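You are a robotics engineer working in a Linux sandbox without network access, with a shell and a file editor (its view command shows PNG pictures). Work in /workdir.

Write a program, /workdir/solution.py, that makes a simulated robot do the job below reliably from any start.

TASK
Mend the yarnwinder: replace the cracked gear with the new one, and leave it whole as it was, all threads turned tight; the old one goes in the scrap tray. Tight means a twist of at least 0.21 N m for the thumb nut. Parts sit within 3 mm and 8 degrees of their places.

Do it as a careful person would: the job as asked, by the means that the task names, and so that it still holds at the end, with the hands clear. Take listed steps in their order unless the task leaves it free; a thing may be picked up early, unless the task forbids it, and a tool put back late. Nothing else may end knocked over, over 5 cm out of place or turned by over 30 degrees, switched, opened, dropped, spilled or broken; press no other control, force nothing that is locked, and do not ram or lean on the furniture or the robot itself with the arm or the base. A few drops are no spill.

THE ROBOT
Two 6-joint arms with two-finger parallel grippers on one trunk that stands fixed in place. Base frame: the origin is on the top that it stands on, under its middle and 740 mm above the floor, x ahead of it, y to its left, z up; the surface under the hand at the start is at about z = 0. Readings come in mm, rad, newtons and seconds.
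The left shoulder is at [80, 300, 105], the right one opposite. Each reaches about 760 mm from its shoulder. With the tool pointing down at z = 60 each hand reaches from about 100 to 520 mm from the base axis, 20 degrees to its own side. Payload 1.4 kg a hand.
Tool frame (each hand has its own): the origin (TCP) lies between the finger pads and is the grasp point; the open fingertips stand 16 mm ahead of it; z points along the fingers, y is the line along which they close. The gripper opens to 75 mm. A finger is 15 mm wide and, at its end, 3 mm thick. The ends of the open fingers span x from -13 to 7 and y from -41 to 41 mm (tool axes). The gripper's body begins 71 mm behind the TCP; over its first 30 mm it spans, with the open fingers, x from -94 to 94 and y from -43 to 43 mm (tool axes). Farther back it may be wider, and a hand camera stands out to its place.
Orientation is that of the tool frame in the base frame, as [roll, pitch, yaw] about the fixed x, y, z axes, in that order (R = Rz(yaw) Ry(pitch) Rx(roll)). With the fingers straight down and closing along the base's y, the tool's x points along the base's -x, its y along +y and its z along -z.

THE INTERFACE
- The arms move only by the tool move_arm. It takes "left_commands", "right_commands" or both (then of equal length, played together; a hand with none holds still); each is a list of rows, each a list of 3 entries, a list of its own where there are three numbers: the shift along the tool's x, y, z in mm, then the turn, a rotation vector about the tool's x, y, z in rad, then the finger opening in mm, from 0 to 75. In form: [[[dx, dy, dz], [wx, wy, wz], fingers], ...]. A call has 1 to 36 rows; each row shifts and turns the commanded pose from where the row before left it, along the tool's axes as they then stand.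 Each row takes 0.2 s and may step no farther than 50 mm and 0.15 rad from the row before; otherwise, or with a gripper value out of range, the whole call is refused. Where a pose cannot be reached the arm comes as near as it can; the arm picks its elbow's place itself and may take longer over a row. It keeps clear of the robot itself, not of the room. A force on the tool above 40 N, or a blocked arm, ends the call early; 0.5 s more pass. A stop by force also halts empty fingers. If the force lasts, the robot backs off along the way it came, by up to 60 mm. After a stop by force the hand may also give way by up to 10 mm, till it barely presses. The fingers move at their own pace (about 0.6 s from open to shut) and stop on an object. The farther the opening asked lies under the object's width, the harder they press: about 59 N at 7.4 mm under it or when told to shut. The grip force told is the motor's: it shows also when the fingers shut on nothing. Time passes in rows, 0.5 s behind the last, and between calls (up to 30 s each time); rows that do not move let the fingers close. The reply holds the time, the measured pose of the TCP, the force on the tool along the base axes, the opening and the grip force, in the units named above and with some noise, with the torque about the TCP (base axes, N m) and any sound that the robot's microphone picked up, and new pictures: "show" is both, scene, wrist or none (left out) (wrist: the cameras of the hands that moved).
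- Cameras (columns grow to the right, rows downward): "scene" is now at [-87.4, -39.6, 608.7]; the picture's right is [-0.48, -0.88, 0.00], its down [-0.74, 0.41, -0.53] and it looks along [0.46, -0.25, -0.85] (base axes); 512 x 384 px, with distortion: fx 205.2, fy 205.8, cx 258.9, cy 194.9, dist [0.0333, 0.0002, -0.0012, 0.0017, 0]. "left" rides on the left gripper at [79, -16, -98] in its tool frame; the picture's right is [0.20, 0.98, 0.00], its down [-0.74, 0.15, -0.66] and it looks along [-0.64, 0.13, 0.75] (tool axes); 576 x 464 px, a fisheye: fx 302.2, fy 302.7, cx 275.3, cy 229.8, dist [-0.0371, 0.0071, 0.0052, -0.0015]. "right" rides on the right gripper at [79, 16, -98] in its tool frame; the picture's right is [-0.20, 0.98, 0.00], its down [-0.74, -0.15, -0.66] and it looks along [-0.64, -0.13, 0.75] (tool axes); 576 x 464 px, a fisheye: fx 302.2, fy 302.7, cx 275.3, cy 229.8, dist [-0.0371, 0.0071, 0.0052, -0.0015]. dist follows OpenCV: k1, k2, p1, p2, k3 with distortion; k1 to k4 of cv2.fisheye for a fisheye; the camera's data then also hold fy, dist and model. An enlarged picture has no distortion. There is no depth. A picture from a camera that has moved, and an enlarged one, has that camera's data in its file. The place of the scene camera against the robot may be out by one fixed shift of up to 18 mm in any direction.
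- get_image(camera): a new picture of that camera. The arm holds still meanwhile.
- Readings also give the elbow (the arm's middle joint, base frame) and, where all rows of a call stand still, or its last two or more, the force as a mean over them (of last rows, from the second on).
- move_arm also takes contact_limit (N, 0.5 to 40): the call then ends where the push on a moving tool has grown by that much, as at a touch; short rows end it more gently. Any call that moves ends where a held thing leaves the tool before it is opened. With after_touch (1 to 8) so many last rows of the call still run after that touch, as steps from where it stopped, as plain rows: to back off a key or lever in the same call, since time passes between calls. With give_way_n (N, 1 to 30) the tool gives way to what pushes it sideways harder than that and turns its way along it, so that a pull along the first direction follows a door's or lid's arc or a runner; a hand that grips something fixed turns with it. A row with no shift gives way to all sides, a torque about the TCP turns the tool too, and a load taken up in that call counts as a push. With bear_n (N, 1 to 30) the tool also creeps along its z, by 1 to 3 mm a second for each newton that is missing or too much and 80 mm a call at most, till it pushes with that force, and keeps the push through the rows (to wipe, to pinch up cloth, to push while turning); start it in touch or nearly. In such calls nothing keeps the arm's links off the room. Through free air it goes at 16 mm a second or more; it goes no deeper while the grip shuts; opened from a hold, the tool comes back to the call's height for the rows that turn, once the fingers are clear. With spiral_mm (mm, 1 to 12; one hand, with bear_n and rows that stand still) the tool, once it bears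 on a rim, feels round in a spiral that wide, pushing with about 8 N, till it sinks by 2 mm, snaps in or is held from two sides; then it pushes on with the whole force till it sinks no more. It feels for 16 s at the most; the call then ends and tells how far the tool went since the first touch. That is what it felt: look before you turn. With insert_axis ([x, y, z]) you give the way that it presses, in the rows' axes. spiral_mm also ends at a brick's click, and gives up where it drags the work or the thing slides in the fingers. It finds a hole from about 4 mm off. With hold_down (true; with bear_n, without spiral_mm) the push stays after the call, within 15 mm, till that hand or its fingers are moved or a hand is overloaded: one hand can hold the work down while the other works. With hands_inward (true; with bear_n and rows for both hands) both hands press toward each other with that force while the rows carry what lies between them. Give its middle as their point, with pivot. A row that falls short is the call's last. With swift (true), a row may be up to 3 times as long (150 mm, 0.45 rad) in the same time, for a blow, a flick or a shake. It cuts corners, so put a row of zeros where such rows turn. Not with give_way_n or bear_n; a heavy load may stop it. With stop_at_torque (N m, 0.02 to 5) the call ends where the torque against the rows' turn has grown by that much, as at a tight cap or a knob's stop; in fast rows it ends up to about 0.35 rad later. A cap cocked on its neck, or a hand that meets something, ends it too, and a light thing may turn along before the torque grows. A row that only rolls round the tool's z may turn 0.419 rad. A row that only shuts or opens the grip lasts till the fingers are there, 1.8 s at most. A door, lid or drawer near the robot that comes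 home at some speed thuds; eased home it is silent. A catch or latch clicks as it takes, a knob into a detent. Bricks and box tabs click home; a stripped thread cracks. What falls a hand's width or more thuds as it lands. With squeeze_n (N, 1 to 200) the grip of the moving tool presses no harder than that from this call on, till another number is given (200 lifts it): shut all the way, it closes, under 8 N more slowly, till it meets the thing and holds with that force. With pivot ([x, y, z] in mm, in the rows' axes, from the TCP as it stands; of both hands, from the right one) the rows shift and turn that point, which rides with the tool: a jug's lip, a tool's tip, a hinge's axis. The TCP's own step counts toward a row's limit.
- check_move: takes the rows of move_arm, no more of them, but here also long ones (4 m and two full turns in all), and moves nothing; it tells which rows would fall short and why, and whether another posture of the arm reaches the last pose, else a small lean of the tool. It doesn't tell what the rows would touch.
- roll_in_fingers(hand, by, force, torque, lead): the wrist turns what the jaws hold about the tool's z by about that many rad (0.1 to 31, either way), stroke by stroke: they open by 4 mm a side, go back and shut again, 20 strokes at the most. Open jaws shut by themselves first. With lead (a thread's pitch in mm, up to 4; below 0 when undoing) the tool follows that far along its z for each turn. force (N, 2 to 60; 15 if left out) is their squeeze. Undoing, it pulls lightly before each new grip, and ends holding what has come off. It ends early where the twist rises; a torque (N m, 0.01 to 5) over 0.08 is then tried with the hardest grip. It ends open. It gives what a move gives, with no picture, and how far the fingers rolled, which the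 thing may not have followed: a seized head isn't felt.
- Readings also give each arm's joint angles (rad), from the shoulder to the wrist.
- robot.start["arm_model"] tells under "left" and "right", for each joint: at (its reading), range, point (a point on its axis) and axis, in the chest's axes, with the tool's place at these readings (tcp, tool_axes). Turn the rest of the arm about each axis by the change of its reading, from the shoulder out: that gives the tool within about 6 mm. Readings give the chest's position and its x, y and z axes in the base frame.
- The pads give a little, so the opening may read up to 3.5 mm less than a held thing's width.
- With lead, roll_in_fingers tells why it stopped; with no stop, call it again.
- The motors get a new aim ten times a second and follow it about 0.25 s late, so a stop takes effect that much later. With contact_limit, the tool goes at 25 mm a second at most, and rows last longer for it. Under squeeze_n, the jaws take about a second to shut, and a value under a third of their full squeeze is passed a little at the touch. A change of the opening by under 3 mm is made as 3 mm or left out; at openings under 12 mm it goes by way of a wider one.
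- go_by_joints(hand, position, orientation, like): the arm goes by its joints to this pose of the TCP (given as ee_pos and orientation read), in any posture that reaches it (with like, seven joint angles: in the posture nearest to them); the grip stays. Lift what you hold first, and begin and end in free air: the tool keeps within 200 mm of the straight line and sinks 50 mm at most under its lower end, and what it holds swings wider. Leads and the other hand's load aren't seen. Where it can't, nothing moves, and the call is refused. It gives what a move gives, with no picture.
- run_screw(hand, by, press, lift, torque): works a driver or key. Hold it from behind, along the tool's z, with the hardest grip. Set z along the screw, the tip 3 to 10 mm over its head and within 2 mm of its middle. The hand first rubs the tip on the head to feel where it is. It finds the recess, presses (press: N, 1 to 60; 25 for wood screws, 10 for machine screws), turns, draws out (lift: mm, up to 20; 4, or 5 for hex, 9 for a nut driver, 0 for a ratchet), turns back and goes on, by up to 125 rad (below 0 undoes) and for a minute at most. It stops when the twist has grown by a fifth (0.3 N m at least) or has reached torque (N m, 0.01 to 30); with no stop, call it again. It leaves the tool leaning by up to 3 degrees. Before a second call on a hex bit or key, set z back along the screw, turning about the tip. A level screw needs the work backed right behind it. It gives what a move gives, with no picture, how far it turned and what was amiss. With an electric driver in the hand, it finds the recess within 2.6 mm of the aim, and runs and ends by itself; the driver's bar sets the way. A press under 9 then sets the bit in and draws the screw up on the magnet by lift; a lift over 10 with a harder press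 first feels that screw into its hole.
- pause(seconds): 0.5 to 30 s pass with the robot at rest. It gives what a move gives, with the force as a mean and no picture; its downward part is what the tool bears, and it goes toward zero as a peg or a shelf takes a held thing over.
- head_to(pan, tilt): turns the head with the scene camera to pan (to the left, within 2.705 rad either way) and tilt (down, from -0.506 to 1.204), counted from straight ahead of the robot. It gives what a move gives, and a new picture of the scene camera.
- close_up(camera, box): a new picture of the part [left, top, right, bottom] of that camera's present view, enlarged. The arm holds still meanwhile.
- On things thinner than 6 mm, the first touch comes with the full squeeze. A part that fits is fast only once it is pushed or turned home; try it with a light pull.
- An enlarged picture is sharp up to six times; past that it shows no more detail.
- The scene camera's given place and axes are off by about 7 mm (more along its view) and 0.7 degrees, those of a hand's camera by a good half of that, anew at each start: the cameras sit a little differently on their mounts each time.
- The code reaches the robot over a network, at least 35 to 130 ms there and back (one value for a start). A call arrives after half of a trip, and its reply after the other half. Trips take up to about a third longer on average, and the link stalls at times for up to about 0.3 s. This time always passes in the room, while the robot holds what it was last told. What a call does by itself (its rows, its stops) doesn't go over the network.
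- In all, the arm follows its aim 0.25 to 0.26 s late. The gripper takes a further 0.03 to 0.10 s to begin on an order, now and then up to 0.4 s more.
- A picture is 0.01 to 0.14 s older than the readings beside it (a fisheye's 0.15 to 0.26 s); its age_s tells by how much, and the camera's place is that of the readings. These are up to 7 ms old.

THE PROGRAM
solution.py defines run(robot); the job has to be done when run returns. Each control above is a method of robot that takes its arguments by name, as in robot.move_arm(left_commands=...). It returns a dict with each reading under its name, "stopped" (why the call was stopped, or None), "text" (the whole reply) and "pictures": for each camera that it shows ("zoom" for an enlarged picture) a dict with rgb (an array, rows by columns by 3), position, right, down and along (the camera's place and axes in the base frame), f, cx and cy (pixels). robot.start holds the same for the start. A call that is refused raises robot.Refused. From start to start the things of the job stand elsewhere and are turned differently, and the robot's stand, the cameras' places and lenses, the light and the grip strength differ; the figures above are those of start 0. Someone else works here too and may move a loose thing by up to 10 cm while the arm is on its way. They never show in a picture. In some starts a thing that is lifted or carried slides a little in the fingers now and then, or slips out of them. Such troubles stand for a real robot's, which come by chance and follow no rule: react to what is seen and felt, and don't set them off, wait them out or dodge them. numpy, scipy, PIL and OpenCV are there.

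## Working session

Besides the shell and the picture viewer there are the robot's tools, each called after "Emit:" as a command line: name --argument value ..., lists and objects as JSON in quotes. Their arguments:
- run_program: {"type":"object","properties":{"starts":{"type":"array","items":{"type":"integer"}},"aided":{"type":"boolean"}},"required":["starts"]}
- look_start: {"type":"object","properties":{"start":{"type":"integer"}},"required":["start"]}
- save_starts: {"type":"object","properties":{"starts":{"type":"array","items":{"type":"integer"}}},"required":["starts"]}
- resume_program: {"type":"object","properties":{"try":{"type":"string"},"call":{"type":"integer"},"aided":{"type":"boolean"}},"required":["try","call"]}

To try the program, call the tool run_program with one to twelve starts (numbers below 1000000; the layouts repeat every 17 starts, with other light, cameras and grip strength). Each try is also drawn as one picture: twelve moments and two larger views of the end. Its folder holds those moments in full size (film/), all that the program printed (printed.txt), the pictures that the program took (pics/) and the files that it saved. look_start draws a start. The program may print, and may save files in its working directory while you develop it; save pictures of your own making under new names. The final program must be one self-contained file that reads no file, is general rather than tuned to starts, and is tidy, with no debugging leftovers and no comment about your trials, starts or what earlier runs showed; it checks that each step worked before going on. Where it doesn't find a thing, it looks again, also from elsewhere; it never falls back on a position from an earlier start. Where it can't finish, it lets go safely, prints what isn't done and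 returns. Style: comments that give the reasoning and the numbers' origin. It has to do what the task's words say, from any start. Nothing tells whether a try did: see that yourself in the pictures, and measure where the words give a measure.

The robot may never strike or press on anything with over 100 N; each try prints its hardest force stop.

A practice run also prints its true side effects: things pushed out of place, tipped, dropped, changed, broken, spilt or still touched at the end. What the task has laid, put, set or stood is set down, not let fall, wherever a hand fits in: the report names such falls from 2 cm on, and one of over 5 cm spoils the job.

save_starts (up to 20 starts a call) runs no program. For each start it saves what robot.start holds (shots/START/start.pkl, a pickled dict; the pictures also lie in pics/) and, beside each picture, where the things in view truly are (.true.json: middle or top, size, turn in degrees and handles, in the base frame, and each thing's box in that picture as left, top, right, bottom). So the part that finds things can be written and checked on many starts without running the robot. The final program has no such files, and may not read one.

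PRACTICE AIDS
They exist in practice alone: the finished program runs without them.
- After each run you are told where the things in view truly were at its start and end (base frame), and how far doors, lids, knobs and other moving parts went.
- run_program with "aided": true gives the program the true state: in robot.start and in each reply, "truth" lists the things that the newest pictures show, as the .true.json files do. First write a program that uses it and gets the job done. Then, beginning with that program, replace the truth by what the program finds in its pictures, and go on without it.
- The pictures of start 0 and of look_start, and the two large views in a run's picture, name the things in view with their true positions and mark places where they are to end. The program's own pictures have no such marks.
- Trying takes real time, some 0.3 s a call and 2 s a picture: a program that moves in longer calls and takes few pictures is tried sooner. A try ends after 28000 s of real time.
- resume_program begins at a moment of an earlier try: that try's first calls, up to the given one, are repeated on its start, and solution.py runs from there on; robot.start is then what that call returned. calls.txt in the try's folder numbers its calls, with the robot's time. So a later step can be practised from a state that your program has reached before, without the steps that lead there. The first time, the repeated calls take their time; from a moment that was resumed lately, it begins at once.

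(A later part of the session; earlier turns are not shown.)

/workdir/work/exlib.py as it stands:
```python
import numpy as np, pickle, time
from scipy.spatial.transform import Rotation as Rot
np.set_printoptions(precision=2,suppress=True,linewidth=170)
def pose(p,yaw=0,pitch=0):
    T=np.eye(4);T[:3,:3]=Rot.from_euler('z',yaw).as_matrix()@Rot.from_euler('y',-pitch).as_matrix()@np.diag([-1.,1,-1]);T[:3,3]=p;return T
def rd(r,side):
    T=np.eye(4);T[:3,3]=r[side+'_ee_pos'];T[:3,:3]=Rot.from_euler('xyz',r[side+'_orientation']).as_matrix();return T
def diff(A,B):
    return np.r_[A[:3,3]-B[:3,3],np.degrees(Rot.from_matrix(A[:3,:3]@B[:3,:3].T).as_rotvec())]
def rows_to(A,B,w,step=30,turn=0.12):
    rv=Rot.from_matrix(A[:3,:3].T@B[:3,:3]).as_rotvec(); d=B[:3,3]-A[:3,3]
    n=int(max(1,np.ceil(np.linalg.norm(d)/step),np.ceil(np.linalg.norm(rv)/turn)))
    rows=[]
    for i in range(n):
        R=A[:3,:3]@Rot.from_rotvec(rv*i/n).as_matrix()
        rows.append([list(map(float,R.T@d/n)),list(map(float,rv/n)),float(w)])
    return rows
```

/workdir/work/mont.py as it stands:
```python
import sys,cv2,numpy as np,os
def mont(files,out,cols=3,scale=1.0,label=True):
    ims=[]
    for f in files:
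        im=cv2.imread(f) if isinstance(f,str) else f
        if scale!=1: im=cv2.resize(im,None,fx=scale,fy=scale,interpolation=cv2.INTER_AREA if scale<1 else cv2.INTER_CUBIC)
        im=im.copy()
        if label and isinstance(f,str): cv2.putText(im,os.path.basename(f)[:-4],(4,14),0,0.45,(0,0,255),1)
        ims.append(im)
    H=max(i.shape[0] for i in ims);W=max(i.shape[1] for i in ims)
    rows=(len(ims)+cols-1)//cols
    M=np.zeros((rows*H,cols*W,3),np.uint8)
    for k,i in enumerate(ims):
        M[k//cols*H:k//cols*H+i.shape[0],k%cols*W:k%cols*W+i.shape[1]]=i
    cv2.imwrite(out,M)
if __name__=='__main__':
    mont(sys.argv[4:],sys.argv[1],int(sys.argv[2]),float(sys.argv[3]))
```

```bash
cd /workdir; cat runs/004*/printed.txt
```

```text
zero t 0.8 read-cmd [0. 0. 0. 0. 0. 0.] step [0. 0. 0.] F [1.0, 0.8, 0.2] None
zero t 1.7 read-cmd [0. 0. 0. 0. 0. 0.] step [0. 0. 0.] F [0.7, 0.7, 0.2] None
zero t 2.5 read-cmd [0. 0. 0. 0. 0. 0.] step [0. 0. 0.] F [1.0, 0.2, -1.3] None
t: 2.5
left_ee_pos: [399.9, 296.3, 112.4]
left_orientation: [-3.133, 0.011, -3.135]
left_ft_force: [0.0, -0.2, -0.2]
left_mean force: [-0.13, -0.15, -0.79]
left_moment: [0.02, 0.0, 0.01]
left_width: 74.9
left_grip_force: 0.1
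left_joint angles: [0.005, 0.428, 0.0, 1.353, 1.353, 1.562, 0.012]
left_elbow: [189.0, 298.9, 345.0]
right_ee_pos: [399.2, -296.7, 130.8]
right_orientation: [3.131, 0.007, 3.131]
right_ft_force: [1.0, 0.2, -1.3]
right_mean force: [0.53, 0.2, 0.05]
right_moment: [0.01, 0.01, -0.01]
right_width: 74.9
right_grip_force: 0.0
right_joint angles: [0.003, 0.433, 0.0, 1.272, 1.429, 1.56, 0.014]
right_elbow: [190.9, -300.0, 345.0]
right joints allow a turn about the tool's z of: [2.094, -2.094]
chest position: [0.1, 0.1, 105.1]
chest axes: [[1.0, 0.0, 0.0], [0.0, 1.0, 0.0], [0.0, 0.0, 1.0]]
head pan, tilt: [-0.079, 0.956]
go t 4.0 read-cmd [-0.8   1.9   1.3   0.55  0.63 -0.5 ] step [-100.    -1.4    0.5] F [4.1, -0.2, 1.9] None
zero t 4.8 read-cmd [-0.2   1.7   0.8   0.44  0.4  -0.49] step [ 0.6 -0.2 -0.5] F [0.0, 0.4, -0.3] None
go t 6.3 read-cmd [ 0.4  -1.5   0.    0.2   0.58  1.52] step [-49.4  96.8  -0.8] F [3.0, 1.4, 1.5] None
zero t 7.1 read-cmd [0.1  0.   0.   0.2  0.63 0.61] step [-0.3  1.5  0. ] F [2.3, 0.5, -0.3] None
go t 8.4 read-cmd [-4.4  -1.2   3.6  -0.1   1.2   0.49] step [ -4.5  -1.2 -66.4] F [-0.4, -0.4, 1.0] None
zero t 9.3 read-cmd [-1.2   0.4   1.9   0.32  0.4   0.49] step [ 3.2  1.6 -1.7] F [0.6, -0.5, 1.2] None
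go t 10.8 read-cmd [ 5.    3.   -0.1   0.48 -1.09 -1.  ] step [106.2 -47.4  38. ] F [-3.4, -0.3, -1.1] None
zero t 11.6 read-cmd [ 1.3   1.7   0.8   0.32 -0.23 -0.49] step [-3.7 -1.3  0.9] F [-5.7, -1.1, -1.0] None
[1, 0, 0] t 12.4 read-cmd [ 1.9   1.5   0.8   0.32 -0.23 -0.49] step [ 1.6 -0.2  0. ] F [-4.8, -1.1, -1.3] None
[1, 0, 0] t 13.3 read-cmd [ 0.9   2.    0.2   0.32 -0.12 -0.43] step [ 0.   0.5 -0.6] F [-4.7, -0.6, -2.0] None
[1, 0, 0] t 14.1 read-cmd [ 0.9   1.4   0.4   0.32 -0.12 -0.49] step [ 1.  -0.6  0.2] F [-5.8, 0.7, -2.3] None
[1, 0, 0] t 15.0 read-cmd [ 0.8   1.4   0.6   0.32 -0.23 -0.49] step [0.9 0.  0.2] F [-6.0, -0.7, -1.5] None
[1, 0, 0] t 15.8 read-cmd [ 1.1   1.1   0.7   0.32 -0.23 -0.49] step [ 1.3 -0.3  0.1] F [-5.4, 0.2, -2.0] None
[1, 0, 0] t 16.7 read-cmd [ 0.3   1.7  -0.1   0.32 -0.12 -0.43] step [ 0.2  0.6 -0.8] F [-4.3, -0.2, -1.5] None
[-1, 0, 0] t 17.5 read-cmd [ 1.2   1.4   0.1   0.32 -0.12 -0.43] step [-0.1 -0.3  0.2] F [1.4, 0.4, 0.3] None
[-1, 0, 0] t 18.4 read-cmd [ 1.4   1.4  -0.4   0.21  0.06 -0.38] step [-0.8  0.  -0.5] F [4.6, 1.3, 1.3] None
[-1, 0, 0] t 19.2 read-cmd [ 0.4   1.   -1.2   0.21  0.29 -0.38] step [-2.  -0.4 -0.8] F [4.7, 0.5, 1.1] None
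[-1, 0, 0] t 20.1 read-cmd [ 0.7   1.5  -1.1   0.21  0.29 -0.32] step [-0.7  0.5  0.1] F [6.2, 1.6, 0.7] None
[-1, 0, 0] t 20.9 read-cmd [-0.4   0.9  -0.7   0.21  0.4  -0.44] step [-2.1 -0.6  0.4] F [5.1, 1.3, 1.3] None
[-1, 0, 0] t 21.8 read-cmd [ 0.5   0.8  -0.7   0.21  0.4  -0.44] step [-0.1 -0.1  0. ] F [5.8, 1.1, 0.6] None
[0, 1, 0] t 22.6 read-cmd [-0.7   0.7  -0.5   0.21  0.4  -0.21] step [-1.2  0.9  0.2] F [5.6, 0.0, 1.2] None
[0, 1, 0] t 23.4 read-cmd [-1.    0.5  -0.9   0.21  0.4  -0.09] step [-0.3  0.8 -0.4] F [4.8, 0.7, 0.4] None
[0, 1, 0] t 24.3 read-cmd [-1.1  -0.1  -0.9   0.21  0.52  0.03] step [-0.1  0.4  0. ] F [0.2, -1.1, -1.4] None
[0, 1, 0] t 25.1 read-cmd [-1.4   0.1  -0.9   0.21  0.4   0.21] step [-0.3  1.2  0. ] F [-1.5, -1.3, -1.6] None
[0, 1, 0] t 26.0 read-cmd [-1.    0.1  -0.9   0.2   0.4   0.38] step [0.4 1.  0. ] F [-2.6, -1.6, -1.6] None
[0, 1, 0] t 26.8 read-cmd [-0.8   0.   -0.3   0.2   0.29  0.49] step [0.2 0.9 0.6] F [-2.6, -1.5, -2.3] None
[0, -1, 0] t 27.7 read-cmd [-0.6   0.4  -0.1   0.21  0.29  0.32] step [ 0.2 -0.6  0.2] F [-3.1, -0.5, -2.0] None
[0, -1, 0] t 28.5 read-cmd [-0.2   0.7  -0.3   0.21  0.17  0.21] step [ 0.4 -0.7 -0.2] F [-2.4, -0.1, -1.7] None
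[0, -1, 0] t 29.3 read-cmd [ 0.    0.8  -0.1   0.21  0.17  0.09] step [ 0.2 -0.9  0.2] F [-1.6, -0.1, 0.0] None
[0, -1, 0] t 30.2 read-cmd [-0.1   1.1  -0.2   0.21  0.29 -0.03] step [-0.1 -0.7 -0.1] F [4.1, 1.8, 1.7] None
[0, -1, 0] t 31.0 read-cmd [-0.1   1.4  -0.6   0.21  0.29 -0.21] step [ 0.  -0.7 -0.4] F [-0.1, 0.7, -0.6] None
[0, -1, 0] t 31.9 read-cmd [-0.6   1.9  -0.9   0.21  0.4  -0.21] step [-0.5 -0.5 -0.3] F [3.5, 1.3, 1.1] None
[0, 0, 1] t 32.7 read-cmd [-0.4   1.2  -1.6   0.21  0.4  -0.32] step [ 0.2 -0.7  0.3] F [-1.0, 0.1, -0.4] None
[0, 0, 1] t 33.6 read-cmd [-0.1   1.   -2.    0.21  0.29 -0.38] step [ 0.3 -0.2  0.6] F [-1.1, 0.1, -2.1] None
[0, 0, 1] t 34.4 read-cmd [ 0.8   1.   -1.6   0.21  0.11 -0.38] step [0.9 0.  1.4] F [-0.6, 0.1, -1.8] None
[0, 0, 1] t 35.3 read-cmd [ 0.6   1.4  -2.2   0.21  0.11 -0.26] step [-0.2  0.4  0.4] F [-0.2, 1.1, -2.6] None
[0, 0, 1] t 36.1 read-cmd [ 0.4   1.5  -2.6   0.21  0.11 -0.26] step [-0.2  0.1  0.6] F [-0.5, 0.1, -2.5] None
[0, 0, 1] t 37.0 read-cmd [ 1.1   1.8  -2.    0.21 -0.   -0.26] step [0.7 0.3 1.6] F [-1.2, 0.8, -1.5] None
[0, 0, -1] t 37.8 read-cmd [ 1.    1.4  -0.9   0.21 -0.   -0.26] step [-0.1 -0.4  0.1] F [3.7, 0.5, 0.5] None
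[0, 0, -1] t 38.6 read-cmd [ 0.5   1.2  -0.6   0.21  0.11 -0.38] step [-0.5 -0.2 -0.7] F [4.4, 1.9, 1.7] None
[0, 0, -1] t 39.5 read-cmd [-1.    1.3  -0.8   0.21  0.4  -0.32] step [-1.5  0.1 -1.2] F [4.2, 0.8, 1.5] None
[0, 0, -1] t 40.3 read-cmd [-0.9   0.5   0.    0.21  0.4  -0.38] step [ 0.1 -0.8 -0.2] F [3.0, 1.4, 1.8] None
[0, 0, -1] t 41.2 read-cmd [-1.4   0.9  -0.3   0.09  0.52 -0.38] step [-0.5  0.4 -1.3] F [3.6, 0.9, 2.3] None
[0, 0, -1] t 42.0 read-cmd [-1.4   0.9   0.4   0.09  0.46 -0.32] step [ 0.   0.  -0.3] F [4.0, 1.6, 1.4] None
t: 42.0
left_ee_pos: [399.9, 296.1, 112.5]
left_orientation: [-3.133, 0.011, -3.135]
left_ft_force: [0.0, 0.2, -0.5]
left_moment: [0.01, 0.0, -0.01]
left_width: 74.9
left_grip_force: 0.0
left_joint angles: [0.005, 0.428, 0.0, 1.353, 1.353, 1.562, 0.012]
left_elbow: [189.0, 298.9, 345.0]
right_ee_pos: [348.6, -249.1, 100.4]
right_orientation: [3.14, -0.008, 3.136]
right_ft_force: [4.0, 1.6, 1.4]
right_moment: [0.05, 0.05, -0.04]
right_width: 74.9
right_grip_force: 0.1
right_joint angles: [0.148, 0.257, 0.0, 1.634, 1.26, 1.567, 0.155]
right_elbow: [146.1, -287.2, 359.9]
right joints allow a turn about the tool's z of: [1.92, -2.269]
chest position: [0.1, 0.1, 105.1]
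chest axes: [[1.0, 0.0, 0.0], [0.0, 1.0, 0.0], [0.0, 0.0, 1.0]]
head pan, tilt: [-0.079, 0.956]
{'stopped': None, 'text': 'right hand would fall short: row 1 (row 1: joint 4 at its end (1 is at the shoulder); short by 130.0 mm and 0.0 rad; no clear posture reaches the last pose from here; it does with the tool turned by [0.0, -0.524, 0.0] rad about the base axes)', 'right hand would fall short': 'row 1 (row 1: joint 4 at its end (1 is at the shoulder); short by 130.0 mm and 0.0 rad; no clear posture reaches the last pose from here; it does with the tool turned by [0.0, -0.524, 0.0] rad about the base axes)', 'pictures': {}}
```

```bash
cd /workdir; cat >> work/exlib.py <<'EOF'
class Ex:
    def __init__(s,robot):
        s.robot=robot;s.r=robot.start;s.cmd={k:rd(s.r,k) for k in ('left','right')};s.w={'left':75,'right':75};s.log=[]
    def rows(s,side,rows,**k):
        r=s.robot.move_arm(**{side+'_commands':rows},**k);s.r=r
        if r['stopped']: print('STOPPED',r['stopped'])
        return r
    def go(s,side,B,w=None,settle=1,step=30,**k):
        if w is not None: s.w[side]=w
        rows=rows_to(s.cmd[side],B,s.w[side],step)+[[[0,0,0],[0,0,0],s.w[side]]]*settle
        s.cmd[side]=B.copy()
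        for i in range(0,len(rows),36): r=s.rows(side,rows[i:i+36],**k)
        return r
    def T(s,side): return rd(s.r,side)
    def pic(s,cam,box=None,tag=''):
        r=s.robot.get_image(camera=cam) if box is None else s.robot.close_up(camera=cam,box=[int(b) for b in box])
        p=r['pictures'][cam if box is None else 'zoom']
        s.log.append(dict(tag=tag,cam=cam,box=box,pic=p,read={k:v for k,v in s.r.items() if k not in('pictures','truth')},truth=r.get('truth'),cmd={k:v.copy() for k,v in s.cmd.items()}))
        return p
    def save(s):
        pickle.dump(dict(start=s.robot.start,log=s.log),open('log.pkl','wb'))
    def rep(s,side,tag=''):
        r=s.r
        print(tag,'t',r['t'],'pos',r[side+'_ee_pos'],'read-cmd',diff(s.T(side),s.cmd[side]),'F',r[side+'_ft_force'],'M',r[side+'_moment'],'w',r[side+'_width'],r[side+'_grip_force'],r['stopped'])
def truth(r,name):
    t=r['truth']; t=t['things'] if isinstance(t,dict) else t
    return [x for x in t if x['name']==name]
EOF
cat work/exlib.py > solution.py; cat >> solution.py <<'EOF'
def run(robot):
    e=Ex(robot); d=np.radians
    print(type(robot.start['truth']))
    L=[([330,230,140],0,0),([330,150,140],-20,0),([320,110,150],-40,0),([270,100,160],-40,15),([240,60,150],-20,25),([340,130,135],-80,0),([340,145,120],0,0),([340,145,120],40,0),([330,80,150],0,0),([370,70,150],-40,15),([330,230,140],0,0)]
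    for p,y,pt in L:
        e.go('left',pose(p,d(y),d(pt)),settle=3);e.rep('left');e.pic('left');e.pic('left',[138,20,438,260])
    e.go('left',pose([330,300,140]))
    L=[([330,-200,140],0,0),([320,-130,140],30,0),([310,-115,120],70,0),([260,-80,160],40,15),([240,-20,160],20,25),([240,-130,140],0,0),([325,-115,125],0,0),([325,-115,125],-30,0),([330,-200,140],0,0)]
    for p,y,pt in L:
        e.go('right',pose(p,d(y),d(pt)),settle=3);e.rep('right');e.pic('right');e.pic('right',[138,20,438,260])
    e.save()
EOF
```

```text
(no output)
```

Emit:
run_program --starts '[5]' --aided true

```text
start 5: the program ran to its end; ended at 54 s after 61 calls; force stops 0; side effects: none; picture: runs/005_start5/film.png
truly, at the start (base frame, mm): new gear middle [411.0, 258.0, 32.0], turned 11.0 degrees; double gear middle [320.0, 20.0, 38.0], turned -90.0 degrees; bridge bar middle [320.0, 20.0, 62.0], turned -90.0 degrees; crank middle [303.0, 72.0, 91.0], turned -90.0 degrees; yarn cone middle [320.0, -25.0, 112.0], turned -90.0 degrees; thumb nut middle [320.0, 145.0, 74.0], turned -90.0 degrees; thumb nut middle [320.0, -105.0, 74.0], turned -90.0 degrees; axle cap middle [320.0, 72.0, 93.0], turned -90.0 degrees; cracked gear middle [320.0, 72.0, 52.0], turned -90.0 degrees; scrap top [360.0, -350.0, 4.0], turned -90.0 degrees; scrap tray middle [360.0, -350.0, 14.0], turned -90.0 degrees; leaflet middle [570.0, -36.0, 133.0], turned -100.0 degrees
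truly, at the end (base frame, mm): new gear middle [411.0, 258.0, 32.0], turned 11.0 degrees; double gear middle [320.0, 20.0, 38.0], turned -90.0 degrees; bridge bar middle [320.0, 20.0, 62.0], turned -90.0 degrees; crank middle [303.0, 72.0, 91.0], turned -90.0 degrees; yarn cone middle [320.0, -25.0, 112.0], turned -90.0 degrees; thumb nut middle [320.0, 145.0, 74.0], turned -90.0 degrees; thumb nut middle [320.0, -105.0, 74.0], turned -90.0 degrees; axle cap middle [320.0, 72.0, 93.0], turned -90.0 degrees; cracked gear middle [320.0, 72.0, 52.0], turned -90.0 degrees; scrap top [360.0, -350.0, 4.0], turned -90.0 degrees; scrap tray middle [360.0, -350.0, 14.0], turned -90.0 degrees; leaflet middle [570.0, -36.0, 133.0], turned -100.0 degrees
None
 t 6.3 pos [322.3, 108.5, 149.3] read-cmd [ 2.3  -1.5  -0.7  -0.51 -0.47  0.6 ] F [-4.3, 2.5, -2.6] M [-0.04, 0.02, 0.06] w 74.9 0.2 None
 t 8.4 pos [268.9, 101.1, 160.1] read-cmd [-1.1   1.1   0.1   0.33  0.53 -0.57] F [3.2, -3.2, 1.9] M [0.03, 0.07, -0.03] w 74.9 0.0 None
 t 10.8 pos [238.3, 61.8, 149.4] read-cmd [-1.7   1.8  -0.6   0.48  0.45 -0.58] F [3.0, -3.3, 1.5] M [0.04, 0.05, -0.06] w 74.9 0.0 None
 t 14.3 pos [340.7, 129.4, 134.8] read-cmd [ 0.7  -0.6  -0.2  -0.28 -0.38  0.38] F [-3.4, 2.0, -1.3] M [-0.04, -0.05, 0.05] w 74.9 0.1 None
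 t 18.2 pos [338.9, 146.3, 119.8] read-cmd [-1.1   1.3  -0.2   0.09  0.29 -0.49] F [4.7, -3.6, 2.0] M [0.02, 0.03, -0.02] w 74.9 0.1 None
 t 21.0 pos [338.1, 145.2, 119.6] read-cmd [-1.9   0.2  -0.4   0.18  0.37 -0.6 ] F [2.9, -2.7, 1.0] M [-0.02, 0.08, -0.01] w 74.9 0.1 None
 t 23.8 pos [335.3, 75.5, 149.9] read-cmd [ 5.3  -4.5  -0.1  -1.11 -1.33  0.77] F [-5.6, 5.0, -4.1] M [-0.12, -0.17, 0.04] w 74.9 0.0 None
 t 26.7 pos [370.0, 72.0, 147.9] read-cmd [ 0.    2.   -2.1   0.6   0.23  0.69] F [6.1, -3.5, 3.6] M [0.05, 0.03, 0.07] w 74.9 0.0 None
 t 29.6 pos [331.1, 230.6, 140.8] read-cmd [ 1.1   0.6   0.8  -0.21  0.   -0.61] F [2.6, -0.3, 0.7] M [-0.02, -0.04, -0.06] w 74.9 0.0 None
 t 33.4 pos [329.3, -198.5, 141.1] read-cmd [-0.7   1.5   1.1   0.38  0.4   0.61] F [4.3, 1.8, 1.2] M [0.03, 0.03, 0.05] w 74.9 0.1 None
 t 36.0 pos [320.9, -127.9, 140.6] read-cmd [ 0.9   2.1   0.6   0.64 -0.36 -0.69] F [-4.9, -3.0, -2.8] M [0.06, 0.0, -0.02] w 74.9 0.0 None
 t 38.7 pos [309.2, -115.0, 119.1] read-cmd [-0.8   0.   -0.9   0.06  0.5  -0.7 ] F [4.1, 3.0, 2.2] M [0.0, 0.05, -0.04] w 74.9 0.1 None
 t 41.2 pos [259.3, -79.8, 160.0] read-cmd [-0.7   0.2   0.   -0.29  0.64  0.77] F [3.7, 3.5, 1.7] M [-0.01, 0.07, 0.04] w 74.9 0.0 None
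 t 43.6 pos [238.2, -21.9, 161.5] read-cmd [-1.8  -1.9   1.5  -0.32  0.63  0.85] F [-1.5, -3.1, -0.8] M [-0.05, 0.1, 0.07] w 74.9 0.1 None
 t 46.1 pos [242.6, -128.8, 141.1] read-cmd [ 2.6   1.2   1.1   0.09 -0.92 -0.49] F [0.2, 1.2, 3.1] M [-0.01, -0.06, -0.06] w 74.9 0.1 None
 t 48.2 pos [326.3, -114.3, 125.0] read-cmd [ 1.3   0.7   0.    0.02 -0.69 -0.49] F [-2.6, -1.4, -0.3] M [-0.04, -0.07, -0.06] w 74.9 0.0 None
 t 50.8 pos [323.3, -116.6, 124.1] read-cmd [-1.7  -1.6  -0.9  -0.68  0.26  0.69] F [1.9, 0.6, 0.5] M [-0.01, 0.03, 0.03] w 74.9 0.1 None
 t 53.3 pos [332.1, -199.3, 138.7] read-cmd [ 2.1   0.7  -1.3  -0.49 -0.34 -0.49] F [4.7, 2.1, 0.7] M [-0.04, -0.06, -0.05] w 74.9 0.1 None
```

```bash
cd /workdir; ls runs/005*; python3 work/mont.py work/a.png 4 0.66 $(ls runs/005*/pics/*[tt].png | grep -v 000_ )
```

```text
calls.txt
film
film.png
log.pkl
pics
printed.txt
solution.py
```

View /workdir/work/a.png

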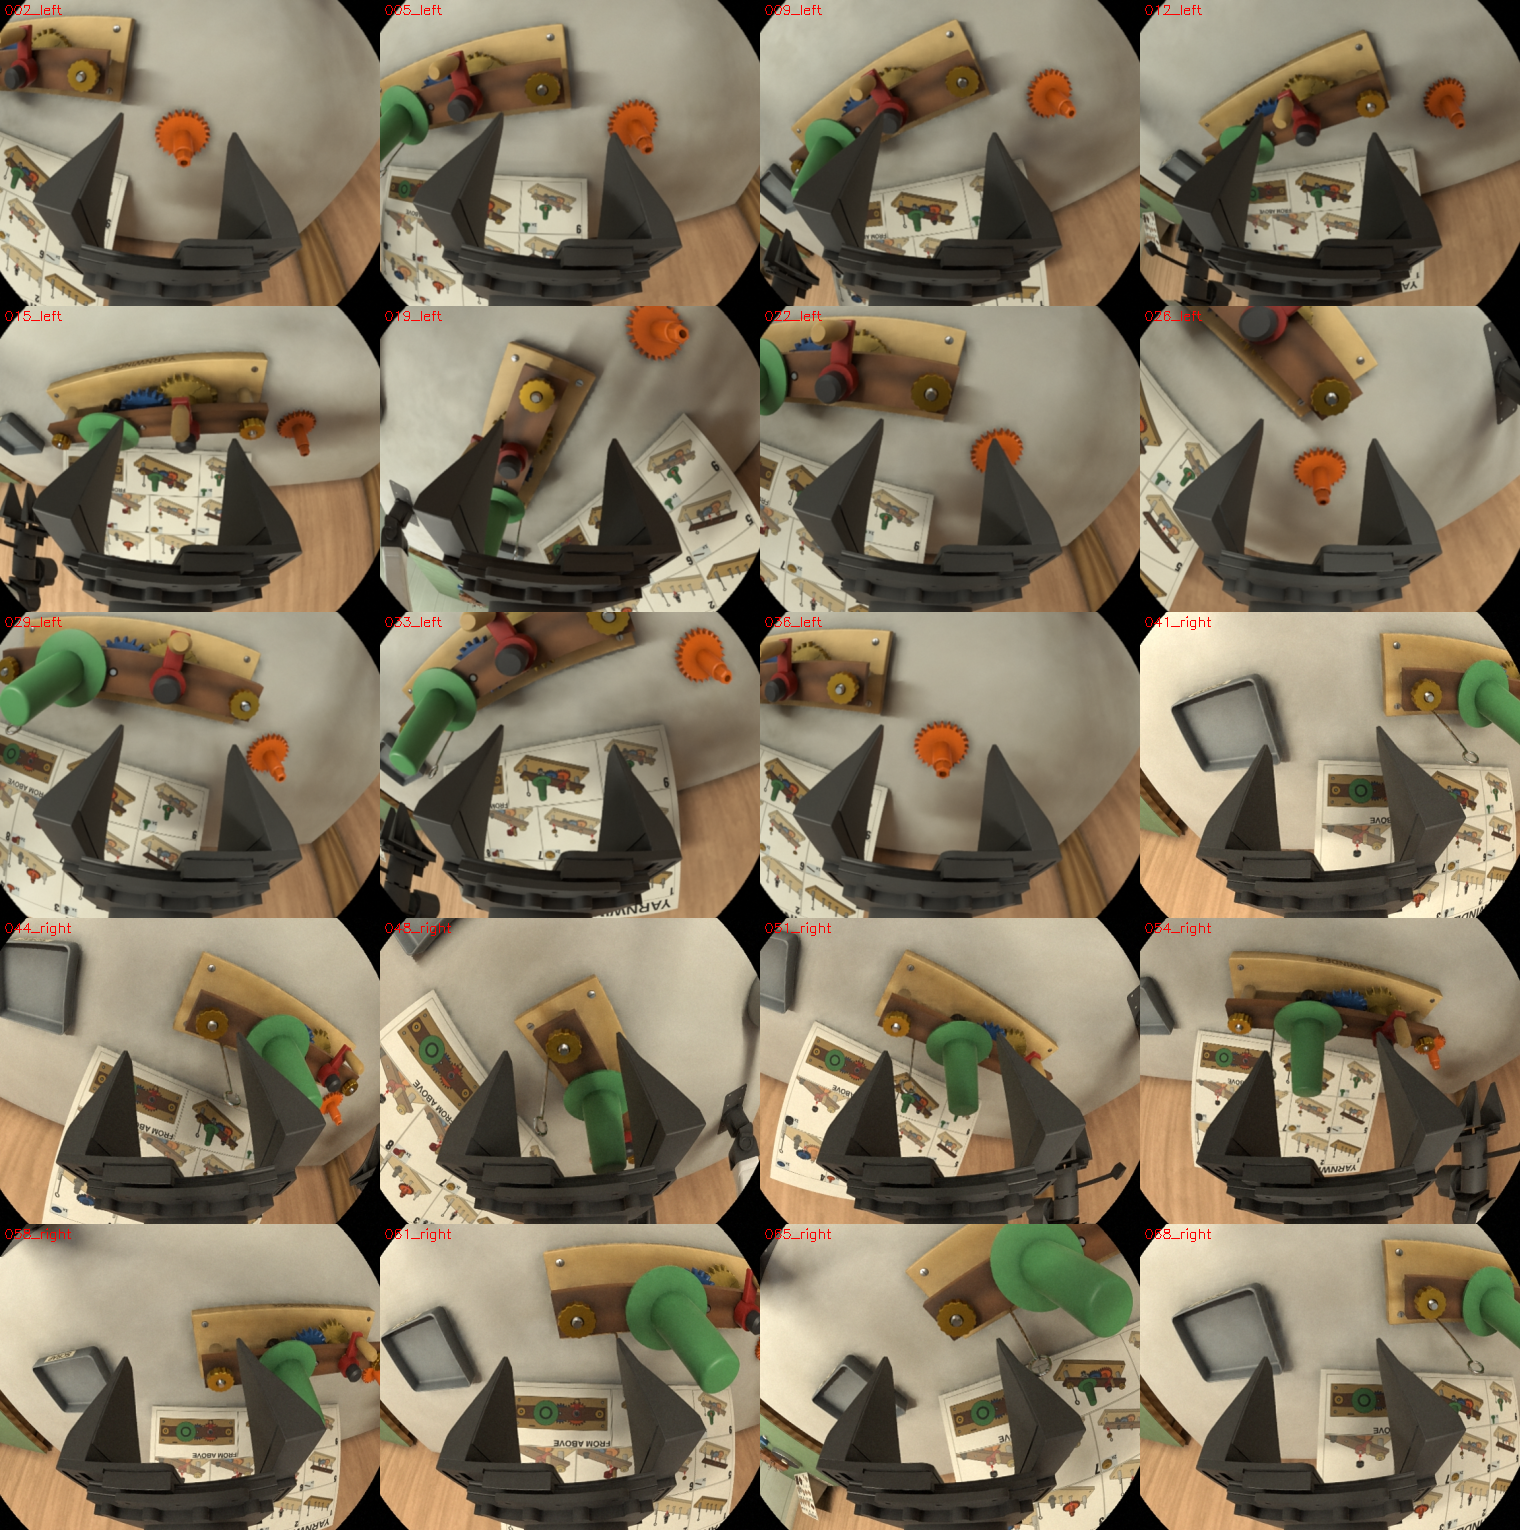

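```bash
cd /workdir; cat runs/005*/pics/015_left.json; echo; cat runs/005*/pics/016_zoom.json; echo; python3 work/mont.py work/a.png 2 1.3 runs/005*/pics/{015_left,016_zoom,010_zoom,020_zoom}.png; python3 -c "
import pickle
d=pickle.load(open('runs/005_start5/log.pkl','rb'))
print(d['log'][8]['truth'])
print(d['log'][9]['truth'])
"; cat runs/005*/calls.txt | head
```

```text
{"position": [127.6, 86.1, 205.5], "right": [0.1711, 0.982, -0.0805], "down": [0.4274, -0.0004, 0.9041], "along": [0.8878, -0.1891, -0.4196], "f": 302.2, "cx": 275.3, "cy": 229.8, "fy": 302.7, "dist": [-0.0371, 0.0071, 0.0052, -0.0015], "model": "fisheye", "age_s": 0.218}
{"position": [127.6, 86.1, 205.5], "right": [0.171, 0.982, -0.0806], "down": [0.4274, -0.0003, 0.9042], "along": [0.8878, -0.189, -0.4196], "f": 414.1, "cx": 256.6, "cy": 469.9, "age_s": 0.225}
[{'name': 'new gear', 'centre': [411.0, 258.0, 32.0], 'size': [77.0, 77.0, 64.0], 'yaw': 11.0, 'tilt': 0, 'foot_top_z': [0.0, 64.0]}, {'name': 'double gear', 'centre': [320.0, 20.0, 38.0], 'size': [65.0, 65.0, 35.0], 'yaw': -90.0, 'tilt': 0, 'foot_top_z': [20.0, 55.0]}, {'name': 'cone pinion', 'centre': [320.0, -25.0, 52.0], 'size': [34.0, 35.0, 64.0], 'yaw': -90.0, 'tilt': 0, 'foot_top_z': [20.0, 84.0]}, {'name': 'bridge bar', 'centre': [320.0, 20.0, 62.0], 'size': [286.0, 42.0, 11.0], 'yaw': -90.0, 'tilt': 0, 'foot_top_z': [56.0, 67.0]}, {'name': 'crank', 'centre': [303.0, 72.0, 91.0], 'size': [30.0, 63.0, 43.0], 'yaw': -90.0, 'tilt': 1, 'foot_top_z': [70.0, 113.0]}, {'name': 'yarn cone', 'centre': [320.0, -25.0, 112.0], 'size': [80.0, 80.0, 85.0], 'yaw': -90.0, 'tilt': 0, 'foot_top_z': [70.0, 155.0]}, {'name': 'thumb nut', 'centre': [320.0, 145.0, 74.0], 'size': [30.0, 30.0, 15.0], 'yaw': -90.0, 'tilt': 0, 'foot_top_z': [67.0, 82.0]}, {'name':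 'thumb nut', 'centre': [320.0, -105.0, 74.0], 'size': [30.0, 30.0, 15.0], 'yaw': -90.0, 'tilt': 0, 'foot_top_z': [67.0, 82.0]}, {'name': 'axle cap', 'centre': [320.0, 72.0, 93.0], 'size': [22.0, 22.0, 15.0], 'yaw': -90.0, 'tilt': 0, 'foot_top_z': [85.0, 100.0]}, {'name': 'cracked gear', 'centre': [320.0, 72.0, 52.0], 'size': [77.0, 77.0, 64.0], 'yaw': -90.0, 'tilt': 0, 'foot_top_z': [20.0, 84.0]}, {'name': 'scrap', 'top': [360.0, -350.0, 4.0], 'size': [144.0, 124.0], 'yaw': -90.0}, {'name': 'scrap tray', 'centre': [360.0, -350.0, 14.0], 'size': [150.0, 130.0, 28.0], 'yaw': -90.0, 'tilt': 0, 'foot_top_z': [0.0, 28.0]}, {'name': 'leaflet', 'centre': [570.0, -36.0, 133.0], 'size': [420.0, 193.0, 265.0], 'yaw': -100.0, 'tilt': 0, 'foot_top_z': [0.0, 265.0]}]
[{'name': 'new gear', 'centre': [411.0, 258.0, 32.0], 'size': [77.0, 77.0, 64.0], 'yaw': 11.0, 'tilt': 0, 'foot_top_z': [0.0, 64.0]}, {'name': 'double gear', 'centre': [320.0, 20.0, 38.0], 'size': [65.0, 65.0, 35.0], 'yaw': -90.0, 'tilt': 0, 'foot_top_z': [20.0, 55.0]}, {'name': 'cone pinion', 'centre': [320.0, -25.0, 52.0], 'size': [34.0, 35.0, 64.0], 'yaw': -90.0, 'tilt': 0, 'foot_top_z': [20.0, 84.0]}, {'name': 'bridge bar', 'centre': [320.0, 20.0, 62.0], 'size': [286.0, 42.0, 11.0], 'yaw': -90.0, 'tilt': 0, 'foot_top_z': [56.0, 67.0]}, {'name': 'crank', 'centre': [303.0, 72.0, 91.0], 'size': [30.0, 63.0, 43.0], 'yaw': -90.0, 'tilt': 1, 'foot_top_z': [70.0, 113.0]}, {'name': 'yarn cone', 'centre': [320.0, -25.0, 112.0], 'size': [80.0, 80.0, 85.0], 'yaw': -90.0, 'tilt': 0, 'foot_top_z': [70.0, 155.0]}, {'name': 'thumb nut', 'centre': [320.0, 145.0, 74.0], 'size': [30.0, 30.0, 15.0], 'yaw': -90.0, 'tilt': 0, 'foot_top_z': [67.0, 82.0]}, {'name': 'thumb nut', 'centre': [320.0, -105.0, 74.0], 'size': [30.0, 30.0, 15.0],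 'yaw': -90.0, 'tilt': 0, 'foot_top_z': [67.0, 82.0]}, {'name': 'axle cap', 'centre': [320.0, 72.0, 93.0], 'size': [22.0, 22.0, 15.0], 'yaw': -90.0, 'tilt': 0, 'foot_top_z': [85.0, 100.0]}, {'name': 'cracked gear', 'centre': [320.0, 72.0, 52.0], 'size': [77.0, 77.0, 64.0], 'yaw': -90.0, 'tilt': 0, 'foot_top_z': [20.0, 84.0]}, {'name': 'scrap', 'top': [360.0, -350.0, 4.0], 'size': [144.0, 124.0], 'yaw': -90.0}, {'name': 'scrap tray', 'centre': [360.0, -350.0, 14.0], 'size': [150.0, 130.0, 28.0], 'yaw': -90.0, 'tilt': 0, 'foot_top_z': [0.0, 28.0]}, {'name': 'leaflet', 'centre': [570.0, -36.0, 133.0], 'size': [420.0, 193.0, 265.0], 'yaw': -100.0, 'tilt': 0, 'foot_top_z': [0.0, 265.0]}]
1 2.0 s move_arm
2 2.1 s get_image
3 2.3 s close_up
4 4.1 s move_arm
5 4.3 s get_image
6 4.4 s close_up
7 6.3 s move_arm
8 6.4 s get_image
9 6.5 s close_up
10 8.4 s move_arm
```

View /workdir/work/a.png

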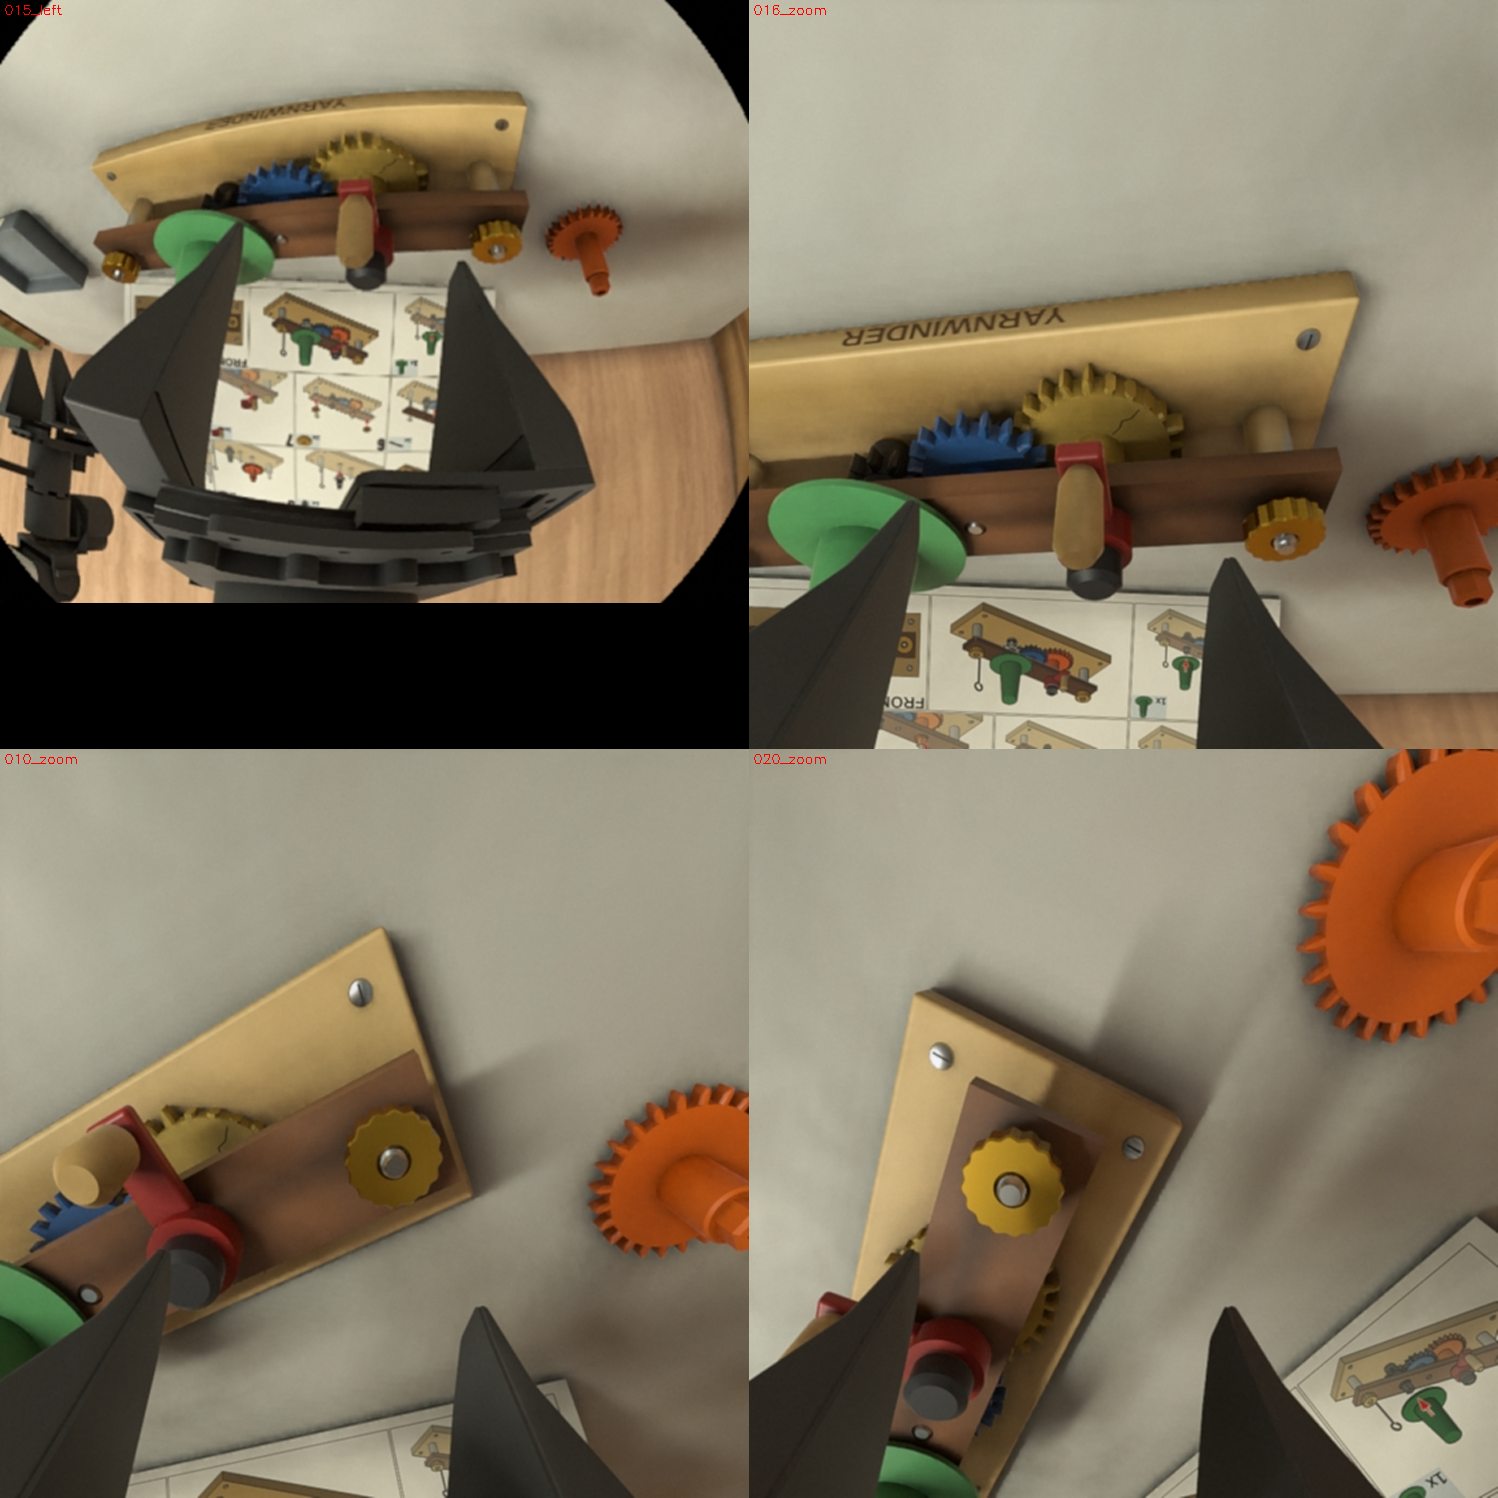

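```bash
cd /workdir; python3 - <<'EOF'
import pickle,numpy as np,cv2,json,sys
sys.path.insert(0,'work')
# grid overlays on scene zooms, to read first dimensions
def load(f):
    j=json.load(open(f+'.json'));return cv2.imread(f+'.png'),j
im,j=load('runs/003_start5/pics/008_zoom')
C=np.array(j['position']);R=np.array([j['right'],j['down'],j['along']])
def back(u,v,z):
    d=R.T@np.array([(u-j['cx'])/j['f'],(v-j['cy'])/j['f'],1]);return C+d*(z-C[2])/d[2]
def P(x,y): return ((x-717)/1.4,y/1.4)
for n,(x,y),z in [('studL',(800,281),86),('studR',(1272,253),86),('screwL',(801,407),19),('screwR',(1289,375),19),('cornerL top',(775,432),18),('cornerR top',(1318,394),18),('cornerL bot',(777,446),0),('cornerR bot',(1315,410),0),('mid',(1039,284),66),('ring',(1195,151),160),('ring',(1195,151),150)]:
    print(n,back(*P(x,y),z).round(1)-[320,20,0])
EOF
```

```text
studL [-10.  108.2  86. ]
studR [ -11.2 -135.6   86. ]
screwL [-45.2 119.2  19. ]
screwR [ -45.9 -146.5   19. ]
cornerL top [-58.9 132.2  18. ]
cornerR top [ -58.5 -160.5   18. ]
cornerL bot [-57.6 135.3   0. ]
cornerR bot [ -58.4 -161.2    0. ]
mid [ -7.4 -13.3  66. ]
ring [ -2.2 -92.7 160. ]
ring [  6.4 -94.1 150. ]
```

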